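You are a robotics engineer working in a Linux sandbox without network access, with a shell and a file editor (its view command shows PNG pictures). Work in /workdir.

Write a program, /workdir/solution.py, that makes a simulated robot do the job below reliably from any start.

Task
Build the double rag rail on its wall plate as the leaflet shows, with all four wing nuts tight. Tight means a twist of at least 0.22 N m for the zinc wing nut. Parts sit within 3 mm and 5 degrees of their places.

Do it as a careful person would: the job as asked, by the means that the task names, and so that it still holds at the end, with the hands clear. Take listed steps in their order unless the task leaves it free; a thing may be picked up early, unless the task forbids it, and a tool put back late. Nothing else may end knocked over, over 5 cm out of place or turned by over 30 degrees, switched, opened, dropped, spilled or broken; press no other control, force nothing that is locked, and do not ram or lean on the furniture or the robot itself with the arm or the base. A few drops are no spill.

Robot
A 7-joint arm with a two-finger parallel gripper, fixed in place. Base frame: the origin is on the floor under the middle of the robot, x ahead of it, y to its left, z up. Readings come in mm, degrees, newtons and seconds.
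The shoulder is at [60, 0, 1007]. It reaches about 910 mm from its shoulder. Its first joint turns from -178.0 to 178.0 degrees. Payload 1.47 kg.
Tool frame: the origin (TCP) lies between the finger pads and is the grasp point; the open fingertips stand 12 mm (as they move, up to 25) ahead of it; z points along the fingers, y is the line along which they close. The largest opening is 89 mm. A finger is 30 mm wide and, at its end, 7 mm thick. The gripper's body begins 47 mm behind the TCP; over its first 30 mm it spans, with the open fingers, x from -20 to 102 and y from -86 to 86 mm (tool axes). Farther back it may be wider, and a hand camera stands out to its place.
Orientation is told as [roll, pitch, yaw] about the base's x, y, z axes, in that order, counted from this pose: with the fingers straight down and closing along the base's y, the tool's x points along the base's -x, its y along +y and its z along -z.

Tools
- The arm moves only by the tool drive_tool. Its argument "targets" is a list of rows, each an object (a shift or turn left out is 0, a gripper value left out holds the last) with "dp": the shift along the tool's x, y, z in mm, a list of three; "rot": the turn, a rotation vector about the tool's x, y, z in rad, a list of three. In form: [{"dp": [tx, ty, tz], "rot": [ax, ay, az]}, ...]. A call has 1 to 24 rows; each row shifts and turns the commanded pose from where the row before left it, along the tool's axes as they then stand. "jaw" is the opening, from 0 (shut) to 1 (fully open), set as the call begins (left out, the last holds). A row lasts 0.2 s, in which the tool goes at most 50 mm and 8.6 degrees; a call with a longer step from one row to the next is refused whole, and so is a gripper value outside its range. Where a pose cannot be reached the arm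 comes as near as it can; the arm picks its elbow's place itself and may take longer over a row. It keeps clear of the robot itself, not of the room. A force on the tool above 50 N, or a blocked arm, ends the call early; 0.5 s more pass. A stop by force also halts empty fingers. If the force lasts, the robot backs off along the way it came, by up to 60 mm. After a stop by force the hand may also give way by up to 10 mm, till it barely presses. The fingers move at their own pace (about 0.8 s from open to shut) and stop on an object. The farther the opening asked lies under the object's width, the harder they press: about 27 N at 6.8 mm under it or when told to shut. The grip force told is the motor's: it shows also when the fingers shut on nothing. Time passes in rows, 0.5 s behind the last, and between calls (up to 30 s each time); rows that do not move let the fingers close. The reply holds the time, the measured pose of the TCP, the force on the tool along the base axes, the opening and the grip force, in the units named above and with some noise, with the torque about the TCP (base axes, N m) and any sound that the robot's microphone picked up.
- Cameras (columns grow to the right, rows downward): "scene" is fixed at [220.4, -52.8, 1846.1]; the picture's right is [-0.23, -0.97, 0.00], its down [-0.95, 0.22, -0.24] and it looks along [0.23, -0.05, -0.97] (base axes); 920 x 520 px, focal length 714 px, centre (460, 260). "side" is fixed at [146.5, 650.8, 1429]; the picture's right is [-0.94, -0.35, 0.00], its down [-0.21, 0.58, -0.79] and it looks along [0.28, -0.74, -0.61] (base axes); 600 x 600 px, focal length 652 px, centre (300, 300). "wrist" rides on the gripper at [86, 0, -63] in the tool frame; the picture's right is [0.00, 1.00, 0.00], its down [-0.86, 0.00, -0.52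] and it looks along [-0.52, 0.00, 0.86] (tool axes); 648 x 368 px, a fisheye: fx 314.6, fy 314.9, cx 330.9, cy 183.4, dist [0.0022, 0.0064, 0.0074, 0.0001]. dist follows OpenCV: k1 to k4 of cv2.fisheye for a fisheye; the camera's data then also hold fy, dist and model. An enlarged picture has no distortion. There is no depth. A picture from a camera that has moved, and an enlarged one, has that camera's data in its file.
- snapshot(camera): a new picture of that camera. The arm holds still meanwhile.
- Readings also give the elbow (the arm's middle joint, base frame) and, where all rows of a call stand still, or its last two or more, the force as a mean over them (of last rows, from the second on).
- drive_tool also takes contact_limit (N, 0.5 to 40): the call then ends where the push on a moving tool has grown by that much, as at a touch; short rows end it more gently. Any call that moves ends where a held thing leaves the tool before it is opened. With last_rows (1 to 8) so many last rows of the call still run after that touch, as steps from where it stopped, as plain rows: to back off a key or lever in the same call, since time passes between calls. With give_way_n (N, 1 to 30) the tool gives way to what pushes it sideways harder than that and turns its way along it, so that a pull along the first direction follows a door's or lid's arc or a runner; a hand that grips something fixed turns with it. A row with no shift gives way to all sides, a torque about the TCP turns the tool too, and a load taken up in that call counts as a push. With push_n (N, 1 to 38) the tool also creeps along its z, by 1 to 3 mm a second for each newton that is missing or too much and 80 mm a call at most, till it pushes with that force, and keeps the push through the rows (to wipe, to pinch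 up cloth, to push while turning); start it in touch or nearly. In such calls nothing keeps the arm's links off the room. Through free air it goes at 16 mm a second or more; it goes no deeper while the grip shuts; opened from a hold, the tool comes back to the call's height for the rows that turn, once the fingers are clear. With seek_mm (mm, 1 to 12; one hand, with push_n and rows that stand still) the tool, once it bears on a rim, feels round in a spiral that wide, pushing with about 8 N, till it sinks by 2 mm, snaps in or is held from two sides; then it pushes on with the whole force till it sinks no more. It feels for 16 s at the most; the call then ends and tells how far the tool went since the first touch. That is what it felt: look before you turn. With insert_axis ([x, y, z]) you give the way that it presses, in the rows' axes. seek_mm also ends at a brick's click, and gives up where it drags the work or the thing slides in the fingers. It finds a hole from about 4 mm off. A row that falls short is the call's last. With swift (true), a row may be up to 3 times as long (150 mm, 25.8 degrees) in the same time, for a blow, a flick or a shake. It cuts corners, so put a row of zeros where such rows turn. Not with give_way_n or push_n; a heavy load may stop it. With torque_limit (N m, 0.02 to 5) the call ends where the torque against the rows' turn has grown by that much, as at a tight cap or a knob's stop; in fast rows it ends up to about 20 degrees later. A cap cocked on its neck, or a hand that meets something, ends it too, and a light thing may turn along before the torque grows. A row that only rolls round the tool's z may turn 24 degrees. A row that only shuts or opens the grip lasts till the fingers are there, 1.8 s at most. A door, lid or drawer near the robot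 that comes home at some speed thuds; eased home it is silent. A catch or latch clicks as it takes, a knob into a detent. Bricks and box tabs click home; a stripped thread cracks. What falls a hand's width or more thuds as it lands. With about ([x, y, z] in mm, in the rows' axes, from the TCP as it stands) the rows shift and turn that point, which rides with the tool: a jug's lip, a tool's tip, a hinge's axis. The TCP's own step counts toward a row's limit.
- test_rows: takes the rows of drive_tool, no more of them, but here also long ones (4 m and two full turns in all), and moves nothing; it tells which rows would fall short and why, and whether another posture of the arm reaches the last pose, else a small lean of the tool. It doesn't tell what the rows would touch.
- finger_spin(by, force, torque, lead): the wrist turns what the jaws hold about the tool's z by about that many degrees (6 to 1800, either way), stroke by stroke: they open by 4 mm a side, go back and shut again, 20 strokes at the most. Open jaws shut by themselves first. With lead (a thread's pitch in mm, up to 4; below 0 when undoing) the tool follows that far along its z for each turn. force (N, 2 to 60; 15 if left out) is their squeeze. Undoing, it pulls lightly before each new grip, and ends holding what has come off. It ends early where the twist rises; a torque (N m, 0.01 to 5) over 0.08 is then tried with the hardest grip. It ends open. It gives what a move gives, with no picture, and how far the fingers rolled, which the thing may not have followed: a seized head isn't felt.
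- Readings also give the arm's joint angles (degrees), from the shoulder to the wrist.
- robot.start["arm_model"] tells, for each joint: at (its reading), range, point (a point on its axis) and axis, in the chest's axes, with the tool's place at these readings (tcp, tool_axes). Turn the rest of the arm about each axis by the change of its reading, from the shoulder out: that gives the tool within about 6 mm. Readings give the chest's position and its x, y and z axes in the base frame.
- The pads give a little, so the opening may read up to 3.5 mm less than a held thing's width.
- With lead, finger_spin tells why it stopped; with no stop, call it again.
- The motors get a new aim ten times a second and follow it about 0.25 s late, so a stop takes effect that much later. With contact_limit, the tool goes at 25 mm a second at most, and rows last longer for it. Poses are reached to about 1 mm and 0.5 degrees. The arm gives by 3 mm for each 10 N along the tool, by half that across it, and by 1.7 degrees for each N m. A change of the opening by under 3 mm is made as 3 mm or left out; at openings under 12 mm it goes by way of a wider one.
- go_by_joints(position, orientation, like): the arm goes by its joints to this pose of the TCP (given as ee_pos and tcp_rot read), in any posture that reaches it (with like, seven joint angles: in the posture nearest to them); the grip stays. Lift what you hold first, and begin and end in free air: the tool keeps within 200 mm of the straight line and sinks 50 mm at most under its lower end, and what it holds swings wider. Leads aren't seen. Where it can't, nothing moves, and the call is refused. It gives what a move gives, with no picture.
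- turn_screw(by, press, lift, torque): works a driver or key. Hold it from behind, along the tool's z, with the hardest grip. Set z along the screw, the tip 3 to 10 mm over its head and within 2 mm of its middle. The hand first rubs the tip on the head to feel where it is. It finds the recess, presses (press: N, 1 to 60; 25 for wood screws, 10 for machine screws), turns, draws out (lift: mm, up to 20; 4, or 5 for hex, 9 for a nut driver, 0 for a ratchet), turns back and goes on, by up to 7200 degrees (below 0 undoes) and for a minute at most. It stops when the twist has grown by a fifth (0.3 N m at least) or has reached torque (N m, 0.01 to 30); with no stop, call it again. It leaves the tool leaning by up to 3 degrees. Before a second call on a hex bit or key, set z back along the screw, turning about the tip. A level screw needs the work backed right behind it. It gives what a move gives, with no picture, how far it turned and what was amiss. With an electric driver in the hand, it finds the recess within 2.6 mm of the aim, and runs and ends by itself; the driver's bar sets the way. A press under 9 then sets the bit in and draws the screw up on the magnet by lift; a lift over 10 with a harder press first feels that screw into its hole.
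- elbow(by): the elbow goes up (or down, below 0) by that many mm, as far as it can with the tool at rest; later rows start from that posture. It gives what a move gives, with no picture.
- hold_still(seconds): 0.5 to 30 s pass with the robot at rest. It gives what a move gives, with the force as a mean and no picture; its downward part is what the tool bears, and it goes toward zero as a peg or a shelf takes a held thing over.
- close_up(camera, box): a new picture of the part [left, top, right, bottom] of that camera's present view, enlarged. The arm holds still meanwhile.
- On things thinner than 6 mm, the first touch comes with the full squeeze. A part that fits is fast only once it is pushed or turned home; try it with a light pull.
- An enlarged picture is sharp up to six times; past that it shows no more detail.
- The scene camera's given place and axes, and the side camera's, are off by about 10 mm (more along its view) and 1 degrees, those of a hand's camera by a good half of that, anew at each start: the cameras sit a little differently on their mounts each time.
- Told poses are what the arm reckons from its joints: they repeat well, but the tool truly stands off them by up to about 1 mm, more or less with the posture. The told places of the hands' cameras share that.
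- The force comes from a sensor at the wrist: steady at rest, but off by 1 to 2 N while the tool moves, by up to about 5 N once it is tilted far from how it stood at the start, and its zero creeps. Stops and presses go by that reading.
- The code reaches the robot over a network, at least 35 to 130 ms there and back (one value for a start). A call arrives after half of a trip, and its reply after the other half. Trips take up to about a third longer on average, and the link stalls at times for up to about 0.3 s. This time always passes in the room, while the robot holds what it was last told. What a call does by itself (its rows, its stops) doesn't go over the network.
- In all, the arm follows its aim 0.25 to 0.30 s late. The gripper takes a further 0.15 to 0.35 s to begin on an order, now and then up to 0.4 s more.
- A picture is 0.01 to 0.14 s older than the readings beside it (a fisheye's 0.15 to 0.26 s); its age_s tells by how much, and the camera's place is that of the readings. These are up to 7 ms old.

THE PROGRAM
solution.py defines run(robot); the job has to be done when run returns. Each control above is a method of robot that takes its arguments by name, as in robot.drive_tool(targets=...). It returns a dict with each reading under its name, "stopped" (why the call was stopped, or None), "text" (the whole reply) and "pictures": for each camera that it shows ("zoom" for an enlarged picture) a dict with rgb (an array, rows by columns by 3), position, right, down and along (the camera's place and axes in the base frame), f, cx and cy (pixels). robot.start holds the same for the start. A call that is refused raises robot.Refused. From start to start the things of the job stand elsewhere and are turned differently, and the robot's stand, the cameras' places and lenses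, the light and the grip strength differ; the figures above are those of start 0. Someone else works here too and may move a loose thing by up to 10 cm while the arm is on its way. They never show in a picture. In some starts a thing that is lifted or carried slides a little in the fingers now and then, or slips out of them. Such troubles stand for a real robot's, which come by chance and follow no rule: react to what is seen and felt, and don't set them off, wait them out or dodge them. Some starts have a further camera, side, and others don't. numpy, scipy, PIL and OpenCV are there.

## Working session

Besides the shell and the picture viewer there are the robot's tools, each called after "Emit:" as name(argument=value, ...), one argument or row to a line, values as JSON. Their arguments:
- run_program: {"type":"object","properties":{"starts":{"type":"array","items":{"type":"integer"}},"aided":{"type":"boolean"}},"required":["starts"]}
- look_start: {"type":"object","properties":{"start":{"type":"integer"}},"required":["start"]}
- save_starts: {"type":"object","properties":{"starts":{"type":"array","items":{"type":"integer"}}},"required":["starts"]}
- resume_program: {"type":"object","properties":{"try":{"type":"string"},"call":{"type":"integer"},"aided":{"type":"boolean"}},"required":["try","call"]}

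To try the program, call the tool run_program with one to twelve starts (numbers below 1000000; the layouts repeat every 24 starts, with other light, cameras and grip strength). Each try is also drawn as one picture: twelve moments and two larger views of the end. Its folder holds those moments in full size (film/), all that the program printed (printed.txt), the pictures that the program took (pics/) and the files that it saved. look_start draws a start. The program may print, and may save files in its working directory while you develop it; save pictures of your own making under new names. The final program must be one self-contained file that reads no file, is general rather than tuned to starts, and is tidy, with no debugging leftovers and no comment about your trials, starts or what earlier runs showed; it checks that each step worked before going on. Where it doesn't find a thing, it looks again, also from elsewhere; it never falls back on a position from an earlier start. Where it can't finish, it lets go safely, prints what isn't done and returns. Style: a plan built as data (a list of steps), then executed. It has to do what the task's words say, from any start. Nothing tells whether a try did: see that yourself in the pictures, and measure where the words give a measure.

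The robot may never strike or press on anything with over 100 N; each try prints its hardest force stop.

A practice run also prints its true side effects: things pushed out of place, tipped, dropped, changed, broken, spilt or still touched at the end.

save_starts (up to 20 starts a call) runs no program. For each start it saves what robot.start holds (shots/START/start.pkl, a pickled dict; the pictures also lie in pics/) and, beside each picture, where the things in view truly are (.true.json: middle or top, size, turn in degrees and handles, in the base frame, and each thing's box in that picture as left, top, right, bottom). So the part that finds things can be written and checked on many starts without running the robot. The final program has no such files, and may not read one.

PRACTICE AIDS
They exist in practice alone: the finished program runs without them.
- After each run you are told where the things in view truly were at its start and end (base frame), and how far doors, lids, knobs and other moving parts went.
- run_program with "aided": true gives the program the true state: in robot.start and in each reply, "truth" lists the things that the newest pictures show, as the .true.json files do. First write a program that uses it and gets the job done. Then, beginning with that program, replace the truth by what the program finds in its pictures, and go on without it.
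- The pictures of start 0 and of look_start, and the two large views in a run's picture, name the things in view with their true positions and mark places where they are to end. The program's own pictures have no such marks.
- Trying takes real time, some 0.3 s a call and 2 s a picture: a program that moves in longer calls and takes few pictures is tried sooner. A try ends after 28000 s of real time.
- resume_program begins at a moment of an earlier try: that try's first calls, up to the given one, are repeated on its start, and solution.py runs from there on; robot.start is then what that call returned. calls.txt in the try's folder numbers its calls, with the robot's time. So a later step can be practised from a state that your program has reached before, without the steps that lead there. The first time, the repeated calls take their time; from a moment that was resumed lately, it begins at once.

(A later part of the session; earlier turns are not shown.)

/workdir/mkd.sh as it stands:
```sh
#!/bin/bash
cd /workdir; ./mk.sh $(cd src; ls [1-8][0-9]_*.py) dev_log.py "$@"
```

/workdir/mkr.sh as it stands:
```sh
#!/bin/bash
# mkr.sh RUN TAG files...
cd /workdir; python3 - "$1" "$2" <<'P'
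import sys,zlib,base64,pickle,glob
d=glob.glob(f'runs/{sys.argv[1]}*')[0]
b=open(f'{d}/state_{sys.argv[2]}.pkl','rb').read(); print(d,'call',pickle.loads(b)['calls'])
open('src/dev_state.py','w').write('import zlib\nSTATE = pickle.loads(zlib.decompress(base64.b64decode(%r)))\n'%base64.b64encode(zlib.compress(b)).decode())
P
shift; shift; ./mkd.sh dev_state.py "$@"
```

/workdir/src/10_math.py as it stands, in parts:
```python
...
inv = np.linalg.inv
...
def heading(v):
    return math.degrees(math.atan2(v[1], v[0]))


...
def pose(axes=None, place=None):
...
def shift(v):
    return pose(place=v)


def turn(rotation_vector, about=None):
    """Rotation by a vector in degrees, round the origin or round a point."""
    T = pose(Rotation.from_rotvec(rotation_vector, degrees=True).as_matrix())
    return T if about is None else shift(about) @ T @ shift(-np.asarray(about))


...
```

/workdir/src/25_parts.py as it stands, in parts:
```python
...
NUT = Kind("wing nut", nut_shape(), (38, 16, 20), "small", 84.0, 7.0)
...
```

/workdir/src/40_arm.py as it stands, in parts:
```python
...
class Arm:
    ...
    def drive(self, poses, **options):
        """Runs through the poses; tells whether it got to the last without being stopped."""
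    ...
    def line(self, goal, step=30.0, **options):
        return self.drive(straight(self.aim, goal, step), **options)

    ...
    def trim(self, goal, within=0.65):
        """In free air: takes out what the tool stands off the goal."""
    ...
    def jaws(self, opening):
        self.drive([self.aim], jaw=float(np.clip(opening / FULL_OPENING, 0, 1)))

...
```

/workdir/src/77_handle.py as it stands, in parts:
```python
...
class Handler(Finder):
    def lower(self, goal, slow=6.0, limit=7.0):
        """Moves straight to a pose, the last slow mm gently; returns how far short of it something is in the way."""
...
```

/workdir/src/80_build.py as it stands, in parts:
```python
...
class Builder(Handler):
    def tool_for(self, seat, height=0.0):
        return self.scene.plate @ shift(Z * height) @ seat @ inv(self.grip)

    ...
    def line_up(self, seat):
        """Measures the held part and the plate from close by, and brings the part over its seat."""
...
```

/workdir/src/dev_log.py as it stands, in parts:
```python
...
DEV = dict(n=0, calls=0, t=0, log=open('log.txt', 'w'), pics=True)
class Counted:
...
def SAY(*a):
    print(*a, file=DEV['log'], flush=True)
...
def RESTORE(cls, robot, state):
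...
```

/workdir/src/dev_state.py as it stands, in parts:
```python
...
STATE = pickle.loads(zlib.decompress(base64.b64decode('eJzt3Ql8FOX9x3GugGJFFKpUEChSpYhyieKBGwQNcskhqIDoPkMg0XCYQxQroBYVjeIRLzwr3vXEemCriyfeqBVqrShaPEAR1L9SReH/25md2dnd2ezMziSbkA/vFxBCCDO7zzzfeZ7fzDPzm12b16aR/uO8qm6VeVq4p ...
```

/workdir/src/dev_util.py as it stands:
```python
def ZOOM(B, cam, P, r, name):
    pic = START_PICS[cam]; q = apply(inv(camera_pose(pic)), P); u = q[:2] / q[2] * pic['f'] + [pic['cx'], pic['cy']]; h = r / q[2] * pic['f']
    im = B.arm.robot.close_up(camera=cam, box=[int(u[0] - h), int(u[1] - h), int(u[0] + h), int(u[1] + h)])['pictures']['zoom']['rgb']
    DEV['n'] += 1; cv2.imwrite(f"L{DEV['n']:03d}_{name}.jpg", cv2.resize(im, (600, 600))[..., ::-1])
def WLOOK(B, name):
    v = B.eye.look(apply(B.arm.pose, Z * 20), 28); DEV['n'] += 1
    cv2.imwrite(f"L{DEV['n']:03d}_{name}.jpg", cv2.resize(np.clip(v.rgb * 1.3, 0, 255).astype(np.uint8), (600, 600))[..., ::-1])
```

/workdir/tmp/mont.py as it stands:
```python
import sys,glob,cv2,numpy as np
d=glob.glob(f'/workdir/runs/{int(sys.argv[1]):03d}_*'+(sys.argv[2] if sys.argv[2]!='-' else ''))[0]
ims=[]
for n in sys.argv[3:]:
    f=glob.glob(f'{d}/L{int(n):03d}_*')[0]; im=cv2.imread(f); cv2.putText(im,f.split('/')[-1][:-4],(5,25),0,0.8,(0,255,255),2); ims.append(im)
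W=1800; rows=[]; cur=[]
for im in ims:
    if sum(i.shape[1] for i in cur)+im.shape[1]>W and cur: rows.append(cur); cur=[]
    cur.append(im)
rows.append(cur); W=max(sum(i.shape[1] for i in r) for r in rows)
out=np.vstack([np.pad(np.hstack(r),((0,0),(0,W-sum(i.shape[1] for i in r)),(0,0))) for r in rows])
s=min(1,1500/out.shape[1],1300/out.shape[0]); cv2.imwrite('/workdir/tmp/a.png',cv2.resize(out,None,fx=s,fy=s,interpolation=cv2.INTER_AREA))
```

Emit:
resume_program(
  try="017_start0",
  call=603,
)

```text
start 0: the program ran to its end; ended at 876 s after 70 calls; force stops 0; side effects: rr nut1 is still touched; picture: runs/018_start0/film.png
truly, at the start (base frame, mm): wall plate middle [510.0, -120.0, 791.0], turned -90.0 degrees; spacer block middle [515.0, 90.0, 759.0], turned -90.0 degrees; lower saddle middle [526.0, 182.0, 756.0], turned -85.0 degrees; upper clamp middle [537.0, 274.0, 753.0], turned -165.0 degrees; steel strap middle [378.0, 215.0, 760.0], turned -90.0 degrees; rail bar middle [398.0, -120.0, 760.0], turned -90.0 degrees; spacer block middle [515.0, -454.0, 759.0], turned -90.0 degrees; lower saddle middle [515.0, -330.0, 756.0], turned -90.0 degrees; upper clamp middle [501.0, -392.0, 756.0], turned -113.0 degrees; steel strap middle [378.0, -455.0, 760.0], turned -90.0 degrees; rail bar middle [318.0, -184.0, 758.0], turned -73.0 degrees; zinc wing nut middle [299.0, 177.0, 750.0], turned 93.0 degrees; zinc wing nut middle [321.0, 27.0, 757.0], turned -35.0 degrees; zinc wing nut middle [571.0, -506.0, 748.0], turned -58.0 degrees; zinc wing nut middle [498.0, -512.0, 748.0], turned 7.0 degrees
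truly, at the end (base frame, mm): wall plate middle [510.0, -119.0, 791.0], turned -90.0 degrees; spacer block middle [510.0, -9.0, 780.0], turned -90.0 degrees; lower saddle middle [510.0, -10.0, 797.0], turned -89.0 degrees; upper clamp middle [511.0, -230.0, 813.0], turned 90.0 degrees; steel strap middle [511.0, -10.0, 822.0], turned -90.0 degrees; rail bar middle [491.0, -118.0, 805.0], turned -90.0 degrees; spacer block middle [511.0, -230.0, 780.0], turned -90.0 degrees; lower saddle middle [511.0, -230.0, 797.0], turned -90.0 degrees; upper clamp middle [510.0, -10.0, 812.0], turned -90.0 degrees; steel strap middle [511.0, -229.0, 822.0], turned -90.0 degrees; rail bar middle [531.0, -118.0, 805.0], turned -90.0 degrees; zinc wing nut middle [299.0, 177.0, 750.0], turned 93.0 degrees; zinc wing nut middle [467.0, -9.0, 834.0], turned 48.0 degrees; zinc wing nut middle [571.0, -506.0, 748.0], turned -58.0 degrees; zinc wing nut middle [498.0, -512.0, 748.0], turned 7.0 degrees; rail board middle [450.0, -120.0, 749.0], turned -90.0 degrees
```

```bash
cd /workdir/runs/018*; pwd; cat log.txt | cut -c1-520; ls *.jpg
```

```text
/workdir/runs/018_start0
stroke 0 c 604 t 770.5 [ 0.5 -0.   7.4] head -89.9 w 16.0 F [1.5, -1.7, -0.7] T [-0.14, -0.1, 0.02] None
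  1 c608 t775 nut  0.72 [-0.5  0.2  8.2] [-0.4 -0.1 -0.7]
   shut c 609 t 776.6 [-0.7 -0.   7.5] head 90.2 w 16.0 F [0.7, 0.7, 0.6] T [-0.09, 0.01, 0.01] None
stroke 1 c 610 t 779.2 [ 0.3 -0.2  6.8] head -90.3 w 16.0 F [-0.3, -3.1, 0.3] T [-0.14, 0.01, 0.03] None
   shut c 613 t 784.1 [-0.3 -0.1  6.6] head 90.4 w 16.0 F [0.0, 0.6, 0.3] T [-0.08, 0.06, -0.02] None
stroke 2 c 614 t 787.2 [-0.1 -0.1  6. ] head -90.0 w 16.0 F [-0.2, -1.9, -0.2] T [-0.16, 0.02, 0.04] None
   shut c 617 t 792.1 [0.1 0.1 5.8] head 90.2 w 16.0 F [-1.3, 0.6, 0.5] T [-0.07, 0.01, 0.0] None
stroke 3 c 618 t 795.1 [-0.5 -0.1  5.3] head -90.0 w 16.0 F [-0.5, -2.4, 0.2] T [-0.09, 0.04, 0.02] None
  2 c622 t800 nut  0.70 [-0.4  0.1  5.9] [-0.4 -0.1  0.5]
   shut c 623 t 801.0 [-0.4  0.1  5. ] head 90.2 w 16.0 F [0.1, 0.5, 0.3] T [-0.06, 0.0, 0.0] None
stroke 4 c 624 t 804.0 [-0.5  0.1  4.5] head -89.9 w 16.0 F [-0.8, -1.9, 0.7] T [-0.12, -0.03, 0.04] None
   shut c 627 t 808.9 [-0.4  0.1  4.1] head 90.4 w 16.0 F [-0.7, 0.3, 0.0] T [-0.03, -0.04, 0.0] None
stroke 5 c 628 t 811.3 [-0.5  0.1  3.6] head -90.2 w 16.0 F [-0.2, -1.9, 0.6] T [-0.1, -0.01, 0.03] None
   shut c 631 t 816.2 [-0.   0.1  3.1] head 90.5 w 16.0 F [-0.8, 0.8, 0.4] T [-0.1, -0.07, 0.0] None
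stroke 6 c 632 t 819.2 [-0.9  0.1  2.9] head -89.9 w 16.0 F [-0.2, 0.1, 0.2] T [-0.02, 0.01, 0.01] None
  3 c636 t824 nut  0.72 [-0.3  0.1  4. ] [-0.2 -0.4  2. ]
   shut c 637 t 825.3 [-0.1  0.   2.6] head 90.1 w 16.0 F [0.6, 0.6, -0.3] T [-0.09, 0.02, 0.0] None
stroke 7 c 638 t 827.9 [-0.6  0.   1.8] head -90.2 w 16.0 F [-0.9, -2.2, 0.3] T [-0.08, 0.04, 0.03] None
   shut c 641 t 832.8 [ 0.1 -0.1  1.8] head 90.3 w 16.0 F [-1.6, 0.4, 0.0] T [-0.06, -0.01, 0.02] None
stroke 8 c 642 t 835.0 [-0.9 -0.2  1.5] head -90.1 w 16.0 F [-0.9, -2.1, 0.1] T [-0.08, -0.04, 0.04] None
   shut c 645 t 840.0 [-0.1 -0.3  1.3] head 90.4 w 16.0 F [-0.3, 0.7, -0.2] T [-0.08, -0.02, 0.0] None
stroke 9 c 646 t 842.2 [-1.2 -0.   0.6] head -89.9 w 15.7 F [-0.5, -0.3, 0.1] T [-0.04, -0.17, -0.04] None
  4 c650 t847 nut  0.53 [-0.5  0.1  2.3] [-1.  -0.2  7.9]
   shut c 651 t 848.8 [-0.4  0.2  0.3] head 90.1 w 15.7 F [-1.0, 0.6, -0.1] T [-0.04, 0.01, -0.01] None
stroke 10 c 652 t 851.0 [-0.6  0.1 -0.3] head -89.9 w 15.1 F [-1.2, -1.8, 0.3] T [-0.11, -0.01, 0.05] None
   shut c 655 t 856.2 [-0.4  0.  -0.8] head 90.3 w 15.1 F [0.0, 0.6, -0.4] T [-0.07, 0.0, 0.01] None
stroke 11 c 656 t 858.3 [-0.4  0.  -1.5] head -89.9 w 15.1 F [-1.3, -1.7, 0.2] T [-0.11, -0.1, 0.06] None
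   shut c 659 t 863.8 [ 0.  -0.2 -1.4] head 90.2 w 15.1 F [0.0, 1.2, -0.1] T [-0.09, 0.0, 0.02] None
   call 660 drive_tool {'torque_limit': 0.12} t: 864.9 | ee_pos: [466.2, -10.2, 849.4] | tcp_rot: [-0.4, 0.3, -118.4] | contact_force: [-0.1, 0.7, -0.3] | ft_torque: [-0.04, -0.03, -0.1] | gripper_width: 15.1 | grip_force: 26.8 | stopped in row 3: the torque grew by the amount asked; the commanded pose is now the measured one
stroke 12 c 660 t 864.9 [ 0.1 -0.5 -1.5] head 61.6 w 15.1 F [-0.1, 0.7, -0.3] T [-0.04, -0.03, -0.1] stopped in row 3: the torque grew by the amount asked; the c
== checkpoint snug call 660
slow c 663 t 867.0 [ 0.  -0.5 -1.5] head 58.2 w 15.1 F [-0.5, 0.3, -0.4] T [-0.03, -0.06, 0.15] None
slow c 664 t 868.0 [ 0.  -0.5 -1.5] head 54.2 w 14.8 F [-0.3, -0.3, 0.0] T [-0.09, -0.03, 0.09] None
slow c 665 t 869.0 [ 0.  -0.5 -1.5] head 50.2 w 14.8 F [0.1, 0.1, 0.2] T [0.04, 0.01, 0.21] None
slow c 666 t 870.0 [-0.  -0.6 -1.6] head 46.5 w 15.1 F [0.1, 0.7, -0.2] T [-0.15, 0.02, 0.24] None
slow c 667 t 870.9 [-0.  -0.6 -1.6] head 42.2 w 15.1 F [-0.1, 0.5, -0.4] T [-0.04, -0.02, 0.27] None
slow c 668 t 871.9 [-0.1 -0.6 -1.6] head 38.7 w 15.1 F [-0.1, 0.0, -0.1] T [-0.08, -0.06, 0.31] None
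slow c 669 t 872.9 [-0.1 -0.7 -1.6] head 34.6 w 15.1 F [-0.2, -0.5, 0.0] T [-0.01, -0.16, 0.33] None
slow c 670 t 873.9 [-0.2 -0.6 -1.6] head 30.7 w 15.7 F [0.0, 0.4, -0.1] T [-0.05, -0.04, 0.45] None
slow c 671 t 874.9 [-0.2 -0.6 -1.6] head 27.0 w 15.7 F [0.3, 0.3, -0.1] T [-0.13, 0.01, 0.51] None
L001_nut.jpg
L002_nut.jpg
L003_nut.jpg
L004_nut.jpg
L005_snug.jpg
L006_tight.jpg
```

```bash
cd /workdir; python3 tmp/mont.py 18 - 1 2 3 4 5 6
```

```text
(no output)
```

View /workdir/tmp/a.png

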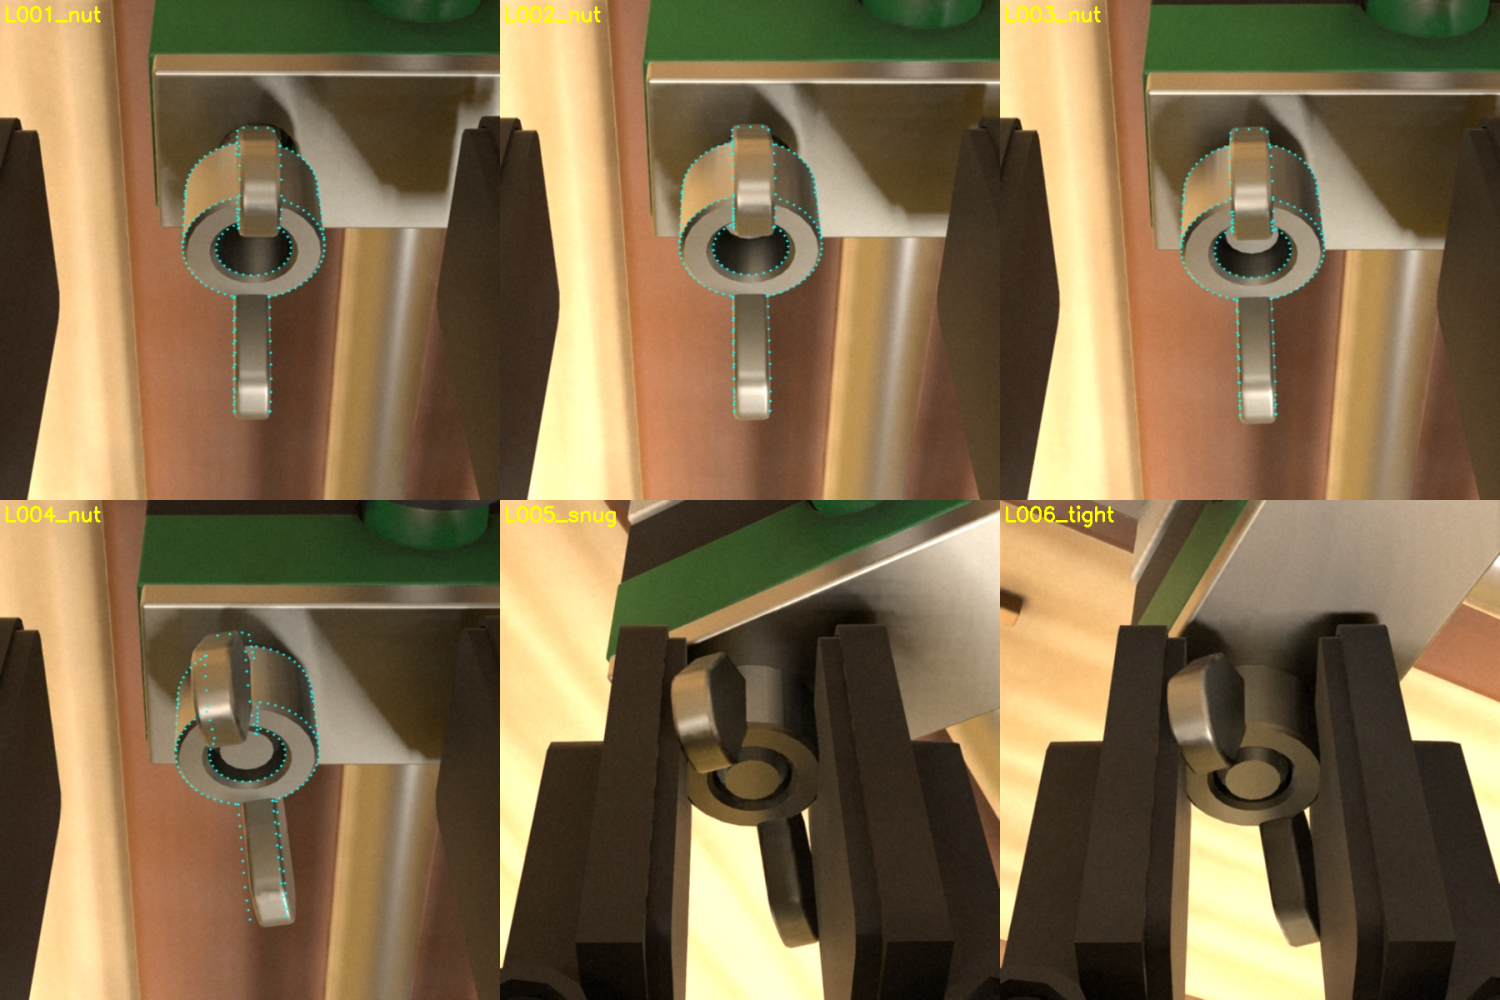

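```bash
cd /workdir; cat > src/e10.py <<'E'
def run(robot):
    B = RESTORE(Fitter, Counted(robot), STATE); A = B.arm
    try:
        seat = shift([-110, -43, NUT.level])
        def roll(by, step=24.0, lead=0.0, **o):
            n = math.ceil(abs(by) / step)
            return A.drive([A.aim @ turn(Z * by * (i + 1) / n) @ shift(Z * lead * by / 360 * (i + 1) / n) for i in range(n)], **o)
        def state(tag):
            r = A.reply; SAY(tag, 'c', DEV['calls'], (inv(B.scene.plate @ seat) @ A.pose @ B.grip)[:3, 3], 'head', round(heading(A.pose[:3, 0]), 1), 'w', r['gripper_width'], 'F', r['contact_force'], 'T', r['ft_torque'], r['stopped'] and r['stopped'][:30])
        B.line_up(seat)
        for off in ((0, 0), (1, 0), (2, 0), (3, 0), (0, -1), (0, -2), (0, 0)):
            s2 = shift([*off, 0]) @ seat
            A.line(B.tool_for(s2, 14)); A.trim(B.tool_for(s2, 14))
            B.lower(B.tool_for(s2, 4), slow=20, limit=4.0); state(f'touch {off}')
            if off != (0, 0): roll(45); state('  turned'); B.lower(shift(-Z * 4) @ A.aim, slow=20, limit=4.0); state('  again'); roll(-45)
            s = B.lower(B.tool_for(s2, 14), slow=20, limit=3.0); state(f'  up {s}')
        B.lower(B.tool_for(seat, 4), slow=20, limit=4.0); state('touch')
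        roll(90, lead=1.25); s = B.lower(shift(Z * 4) @ A.aim, limit=3.0); state(f'pull {s}'); z0 = A.pose[2, 3]
        A.jaws(46); roll(-90); A.jaws(0)
        for k in range(34):
            ok = roll(90, step=15, lead=1.25, torque_limit=0.12); state(f'stroke {k}')
            if not ok: break
            A.jaws(46); roll(-90); A.line(shift(Z * (max(z0 - (k + 1) * 0.3125, B.tool_for(seat, 1.5)[2, 3]) - A.pose[2, 3])) @ A.aim); A.jaws(0)
        if A.opening < 30:
            A.jaws(46); roll(-90 - 20); A.jaws(0); state('tips')
        for k in range(25):
            roll(4, step=2); state('slow')
            if abs(A.reply['ft_torque'][2]) > 0.45: break
        WLOOK(B, 'tight')
    except Exception:
        SAY(traceback.format_exc()); print(traceback.format_exc()[-400:])
E
./mkr.sh 016 nut dev_util.py e10.py
```

```text
runs/016_start0 call 590
```

Emit:
resume_program(
  try="016_start0",
  call=590,
)

```text
start 0: the program ran to its end; ended at 1039 s after 221 calls; force stops 0; side effects: none; picture: runs/019_start0/film.png
truly, at the start (base frame, mm): wall plate middle [510.0, -120.0, 791.0], turned -90.0 degrees; spacer block middle [515.0, 90.0, 759.0], turned -90.0 degrees; lower saddle middle [526.0, 182.0, 756.0], turned -85.0 degrees; upper clamp middle [537.0, 274.0, 753.0], turned -165.0 degrees; steel strap middle [378.0, 215.0, 760.0], turned -90.0 degrees; rail bar middle [398.0, -120.0, 760.0], turned -90.0 degrees; spacer block middle [515.0, -454.0, 759.0], turned -90.0 degrees; lower saddle middle [515.0, -330.0, 756.0], turned -90.0 degrees; upper clamp middle [501.0, -392.0, 756.0], turned -113.0 degrees; steel strap middle [378.0, -455.0, 760.0], turned -90.0 degrees; rail bar middle [318.0, -184.0, 758.0], turned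 -73.0 degrees; zinc wing nut middle [299.0, 177.0, 750.0], turned 93.0 degrees; zinc wing nut middle [321.0, 27.0, 757.0], turned -35.0 degrees; zinc wing nut middle [571.0, -506.0, 748.0], turned -58.0 degrees; zinc wing nut middle [498.0, -512.0, 748.0], turned 7.0 degrees
truly, at the end (base frame, mm): wall plate middle [511.0, -121.0, 791.0], turned -89.0 degrees; spacer block middle [511.0, -12.0, 780.0], turned -89.0 degrees; lower saddle middle [511.0, -11.0, 797.0], turned -90.0 degrees; upper clamp middle [512.0, -231.0, 813.0], turned 90.0 degrees; steel strap middle [511.0, -11.0, 822.0], turned -90.0 degrees; rail bar middle [492.0, -119.0, 805.0], turned -90.0 degrees; spacer block middle [512.0, -231.0, 780.0], turned -90.0 degrees; lower saddle middle [512.0, -231.0, 797.0], turned -90.0 degrees; upper clamp middle [511.0, -11.0, 813.0], turned -90.0 degrees; steel strap middle [512.0, -231.0, 822.0], turned -90.0 degrees; rail bar middle [532.0, -119.0, 805.0], turned -90.0 degrees; zinc wing nut middle [299.0, 177.0, 750.0], turned 93.0 degrees; zinc wing nut middle [416.0, 33.0, 756.0], turned -158.0 degrees; zinc wing nut middle [571.0, -506.0, 748.0], turned -58.0 degrees; zinc wing nut middle [498.0, -512.0, 748.0], turned 7.0 degrees; rail board middle [450.0, -120.0, 749.0], turned -90.0 degrees
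```

```bash
cd /workdir/runs/019*; pwd; grep -v "^   call" log.txt | cut -c1-200; grep "^   call" log.txt | grep -v "the force on the tool changed\|torque grew" | cut -c1-500
```

```text
/workdir/runs/019_start0
  1 c593 t758 held wing nut 0.57 [-0.4  0.  17.6] [ -0.4 179.6   0.2] moved [ 0.1 -0.  -0.1] [0.3 0.2 0.1]
  2 c594 t758 plate  0.76 [ 509.8 -120.2  749.1] [  0.   -0.  -89.9] moved [ 0.3  0.2 -0.1] [0. 0. 0.]
  3 c597 t761 lined  0.00 [ 0.3 -0.4  0.2] [-0.3  0.1 -0.3]
touch (0, 0) c 601 [-0.4 -0.2  8.4] head 90.6 w 16.0 F [0.3, 0.8, 0.4] T [-0.11, 0.07, -0.03] stopped in row 4: the force on
  up 5.61153525676229 c 603 [-0.3 -0.2  8.4] head 90.4 w 16.0 F [0.1, 0.7, -0.4] T [-0.1, 0.06, -0.02] stopped in row 3: the force on
touch (1, 0) c 607 [ 0.4  0.3 10.5] head 90.4 w 16.0 F [-0.4, 0.6, 0.4] T [-0.07, -0.03, 0.0] stopped in row 4: the force on
  turned c 608 [ 0.1  0.  10.3] head 45.3 w 16.0 F [0.3, 0.8, -0.1] T [-0.11, 0.04, 0.01] None
  again c 611 [ 0.6 -0.1  8.2] head 45.4 w 16.0 F [-0.4, 0.5, 0.0] T [-0.05, -0.01, 0.0] stopped in row 2: the force on
  up 0.0 c 613 [ 1.1  0.7 14.7] head 90.4 w 16.0 F [0.2, 0.5, -0.3] T [-0.06, 0.02, 0.0] None
touch (2, 0) c 617 [ 2.2  0.6 10.9] head 90.4 w 16.0 F [0.1, 0.6, 0.6] T [-0.08, 0.04, 0.01] stopped in row 4: the force on
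  turned c 618 [ 1.7 -0.5 10.8] head 45.4 w 16.0 F [-0.2, 0.7, -0.5] T [-0.1, -0.03, 0.0] None
  again c 621 [ 2.  -0.6  8.7] head 45.1 w 15.1 F [-4.0, 0.8, 0.2] T [-0.09, 0.05, 0.04] stopped in row 3: the force on
  up 0.0 c 624 [ 1.7 -0.5 10.4] head 90.6 w 15.1 F [1.2, -0.3, -0.4] T [-0.03, -0.01, 0.0] None
touch (3, 0) c 630 [ 2.9 -0.2  8.6] head 90.6 w 15.1 F [-0.3, 0.2, 0.3] T [-0.02, -0.04, 0.02] stopped in row 4: the force on
  turned c 631 [ 3.  -0.3  8.5] head 45.4 w 15.1 F [0.6, 0.5, -0.2] T [-0.06, 0.0, 0.01] None
  again c 633 [ 3.  -0.2  8.5] head 45.5 w 15.1 F [0.5, 0.2, 0.1] T [-0.02, 0.06, 0.01] stopped in row 3: the force on
  up 0.0 c 635 [ 3.2 -0.2 14. ] head 90.1 w 15.1 F [0.1, 0.6, -0.3] T [-0.09, 0.01, 0.0] None
touch (0, -1) c 639 [ 0.5 -1.  11. ] head 90.1 w 15.1 F [0.1, 0.8, 0.1] T [-0.12, -0.01, 0.01] stopped in row 4: the force on
  turned c 640 [ 0.3 -1.4 11. ] head 45.5 w 15.1 F [-0.3, 0.6, -0.2] T [-0.07, -0.09, 0.01] None
  again c 642 [ 0.4 -1.3 11. ] head 45.1 w 15.1 F [-0.4, 0.3, 0.6] T [-0.02, -0.03, 0.01] stopped in row 4: the force on
  up 0.0 c 644 [ 0.2 -0.9 14. ] head 90.4 w 15.1 F [-0.3, 0.5, -0.3] T [-0.06, -0.05, 0.0] None
touch (0, -2) c 648 [-0.4 -2.1 10.9] head 90.4 w 15.1 F [-0.4, 0.7, 0.4] T [-0.1, -0.04, 0.0] stopped in row 3: the force on
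  turned c 649 [-0.4 -2.5 10.9] head 45.4 w 15.1 F [-0.3, 0.6, 0.7] T [-0.06, -0.01, 0.01] None
  again c 651 [-0.4 -2.4 10.9] head 45.5 w 15.1 F [-0.3, 0.7, 0.8] T [-0.07, -0.02, 0.0] stopped in row 4: the force on
  up 0.0 c 653 [-0.4 -2.1 14.5] head 90.2 w 15.1 F [0.1, 0.6, -0.1] T [-0.08, 0.0, 0.01] None
touch (0, 0) c 657 [ 0.2  0.2 10.9] head 90.2 w 15.1 F [-0.5, 0.2, 0.3] T [-0.01, -0.05, 0.0] stopped in row 4: the force on
  up 0.0 c 658 [ 0.1  0.2 14.1] head 90.7 w 15.1 F [-0.1, 0.4, -0.3] T [-0.05, -0.01, 0.0] None
touch c 660 [ 0.1 -0.2 11.2] head 90.7 w 15.1 F [0.3, 0.6, 0.0] T [-0.07, 0.02, 0.01] stopped in row 4: the force on
pull 0.0 c 662 [-0.5 -0.6 14.7] head 0.6 w 15.1 F [-0.2, 0.4, -0.4] T [-0.04, -0.04, 0.01] None
stroke 0 c 666 [-0.4 -1.7 14.3] head 0.2 w 0.0 F [-1.0, 0.7, 0.0] T [-0.08, -0.13, 0.0] None
stroke 1 c 671 [-0.6 -0.9 13.5] head 0.2 w 0.0 F [0.3, 0.8, -0.3] T [-0.11, 0.03, 0.0] None
stroke 2 c 676 [-0.5 -0.8 13.4] head 0.4 w 0.0 F [-0.2, 0.7, -0.3] T [-0.08, -0.05, 0.01] None
stroke 3 c 681 [-0.5 -0.7 12.9] head 0.4 w 0.0 F [-0.1, 0.3, 0.0] T [-0.04, -0.02, 0.01] None
stroke 4 c 686 [-0.5 -0.7 11.9] head 0.1 w 0.0 F [0.1, 0.3, -0.4] T [-0.03, 0.01, 0.01] None
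stroke 5 c 691 [-0.8 -0.8 12.9] head 0.2 w 0.0 F [-0.3, 0.1, -0.4] T [-0.01, -0.04, 0.0] None
stroke 6 c 696 [-0.5 -1.3 12.2] head 0.3 w 0.0 F [-0.4, 0.7, 0.2] T [-0.08, -0.06, 0.0] None
stroke 7 c 701 [-0.5 -1.5 11.1] head 0.4 w 0.0 F [-0.5, 0.6, -0.8] T [-0.09, -0.07, 0.01] None
stroke 8 c 706 [-0.3 -1.3 12.8] head 0.3 w 0.0 F [-0.5, 0.3, -0.4] T [-0.04, -0.06, 0.0] None
stroke 9 c 711 [-0.5 -0.7 11.4] head 0.3 w 0.0 F [-0.4, 0.7, -0.2] T [-0.09, -0.06, 0.01] None
stroke 10 c 716 [-0.9 -0.8 11.6] head 0.1 w 0.0 F [-0.3, 0.4, 0.1] T [-0.04, -0.03, 0.01] None
stroke 11 c 721 [-0.  -1.5 10.4] head 0.3 w 0.0 F [-0.7, 0.9, -0.1] T [-0.11, -0.09, 0.0] None
stroke 12 c 726 [-0.1 -0.5 10.8] head 0.2 w 0.0 F [-0.2, 0.6, -0.1] T [-0.07, -0.04, 0.0] None
stroke 13 c 731 [-0.6 -1.5 10.4] head 0.5 w 0.0 F [-0.3, 0.5, -0.2] T [-0.06, -0.05, 0.01] None
stroke 14 c 736 [-0.9 -1.   9.5] head 0.4 w 0.0 F [0.6, 0.6, -0.2] T [-0.06, 0.06, 0.01] None
stroke 15 c 741 [-0.1 -0.5  9.5] head 0.1 w 0.0 F [-0.4, 0.3, -0.4] T [-0.02, -0.06, 0.0] None
stroke 16 c 746 [-0.4 -0.5  9.5] head 0.4 w 0.0 F [0.0, 0.6, -0.3] T [-0.07, -0.01, 0.0] None
stroke 17 c 751 [-0.4 -0.9  9. ] head 0.4 w 0.0 F [-0.4, 0.6, -0.2] T [-0.07, -0.07, 0.01] None
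stroke 18 c 756 [-0.5 -0.9  8.3] head 0.4 w 0.0 F [-0.2, 0.6, -0.1] T [-0.06, -0.04, 0.0] None
stroke 19 c 761 [-0.5 -0.9  8.6] head 0.2 w 0.0 F [0.2, 0.6, -0.3] T [-0.06, 0.02, -0.01] None
stroke 20 c 766 [-1.  -1.1  8.2] head 0.1 w 0.0 F [-0.6, 0.3, 0.1] T [-0.03, -0.1, 0.01] None
stroke 21 c 771 [-1.2 -1.3  7.4] head 0.4 w 0.0 F [0.2, 0.3, -0.2] T [-0.02, 0.02, 0.0] None
stroke 22 c 776 [-0.4 -0.7  7.3] head 0.6 w 0.0 F [0.0, 0.5, 0.2] T [-0.06, 0.01, 0.0] None
stroke 23 c 781 [-0.6 -1.1  7.1] head 59.7 w 0.0 F [-0.3, 0.7, -0.1] T [-0.08, -0.06, 0.0] stopped in row 3: the held thi
tips c 784 [-1.  -0.4  7.1] head 169.8 w 0.0 F [-0.1, 0.7, 0.0] T [-0.09, -0.02, 0.0] None
slow c 785 [-0.9 -0.5  7.1] head 165.8 w 0.0 F [0.0, 0.4, -0.1] T [-0.05, 0.0, 0.0] None
slow c 786 [-0.9 -0.5  7.1] head 161.7 w 0.0 F [0.0, 0.6, -0.5] T [-0.07, -0.01, 0.0] None
slow c 787 [-0.9 -0.5  7.1] head 157.6 w 0.0 F [-0.2, 0.3, -0.4] T [-0.04, -0.03, 0.0] None
slow c 788 [-0.8 -0.5  7.1] head 153.7 w 0.0 F [0.1, 0.6, -0.1] T [-0.09, 0.01, 0.0] None
slow c 789 [-0.8 -0.6  7.1] head 149.5 w 0.0 F [-0.1, 0.4, -0.2] T [-0.05, -0.02, 0.0] None
slow c 790 [-0.8 -0.6  7.1] head 145.5 w 0.0 F [0.1, 0.9, -0.1] T [-0.12, 0.01, 0.0] None
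slow c 791 [-0.8 -0.6  7.1] head 141.7 w 0.0 F [-0.1, 0.7, -0.1] T [-0.1, -0.02, 0.0] None
slow c 792 [-0.9 -0.6  7.1] head 137.8 w 0.0 F [0.2, 0.6, -0.6] T [-0.07, 0.03, 0.0] None
slow c 793 [-0.8 -0.9  7.2] head 133.6 w 0.0 F [0.0, 0.6, -0.4] T [-0.08, -0.02, 0.0] None
slow c 794 [-0.8 -0.5  7.2] head 129.5 w 0.0 F [0.0, 0.7, -0.2] T [-0.09, 0.0, 0.01] None
slow c 795 [-0.8 -0.5  7.2] head 125.9 w 0.0 F [0.0, 0.3, 0.2] T [-0.04, 0.01, 0.0] None
slow c 796 [-0.8 -0.5  7.2] head 121.8 w 0.0 F [-0.2, 0.4, -0.4] T [-0.04, -0.03, 0.0] None
slow c 797 [-0.7 -0.6  7.2] head 117.9 w 0.0 F [0.0, 0.3, -0.2] T [-0.03, -0.01, 0.0] None
slow c 798 [-0.7 -0.6  7.2] head 113.8 w 0.0 F [0.0, 0.7, -0.1] T [-0.09, -0.01, 0.0] None
slow c 799 [-0.7 -0.7  7.2] head 109.6 w 0.0 F [0.2, 0.2, -0.1] T [-0.02, 0.02, 0.0] None
slow c 800 [-0.6 -0.7  7.2] head 105.7 w 0.0 F [-0.2, 0.6, -0.2] T [-0.07, -0.04, 0.01] None
slow c 801 [-0.5 -1.1  7.2] head 101.6 w 0.0 F [-0.1, 0.2, -0.3] T [-0.01, -0.02, 0.01] None
slow c 802 [-0.5 -1.1  7.2] head 97.8 w 0.0 F [-0.2, 0.9, -0.1] T [-0.13, -0.04, 0.0] None
slow c 803 [-0.4 -1.1  7.2] head 93.6 w 0.0 F [-0.1, 0.6, -0.1] T [-0.08, -0.02, 0.0] None
slow c 804 [-0.4 -1.1  7.2] head 89.9 w 0.0 F [-0.1, 0.3, 0.2] T [-0.02, -0.02, 0.0] None
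slow c 805 [-0.4 -1.3  7.2] head 85.7 w 0.0 F [0.0, 0.1, -0.3] T [0.0, 0.0, 0.0] None
slow c 806 [-0.5 -1.2  7.3] head 81.6 w 0.0 F [-0.2, 0.3, -0.2] T [-0.04, -0.04, 0.0] None
slow c 807 [-0.5 -1.3  7.2] head 77.7 w 0.0 F [0.4, 0.8, 0.1] T [-0.1, 0.05, 0.0] None
slow c 808 [-0.5 -1.3  7.2] head 73.6 w 0.0 F [0.0, 0.6, -0.6] T [-0.07, -0.01, 0.0] None
slow c 809 [-0.6 -1.3  7.2] head 69.9 w 0.0 F [-0.2, 0.3, -0.3] T [-0.03, -0.03, 0.0] None
   call 781 drive_tool {'torque_limit': 0.12} t: 1008.9 | ee_pos: [465.5, -9.5, 857.8] | tcp_rot: [0.1, 0.6, -120.3] | contact_force: [-0.3, 0.7, -0.1] | ft_torque: [-0.08, -0.06, 0.0] | gripper_width: 0.0 | grip_force: 21.1 | stopped in row 3: the held thing left the tool; the commanded pose is now the measured one
```

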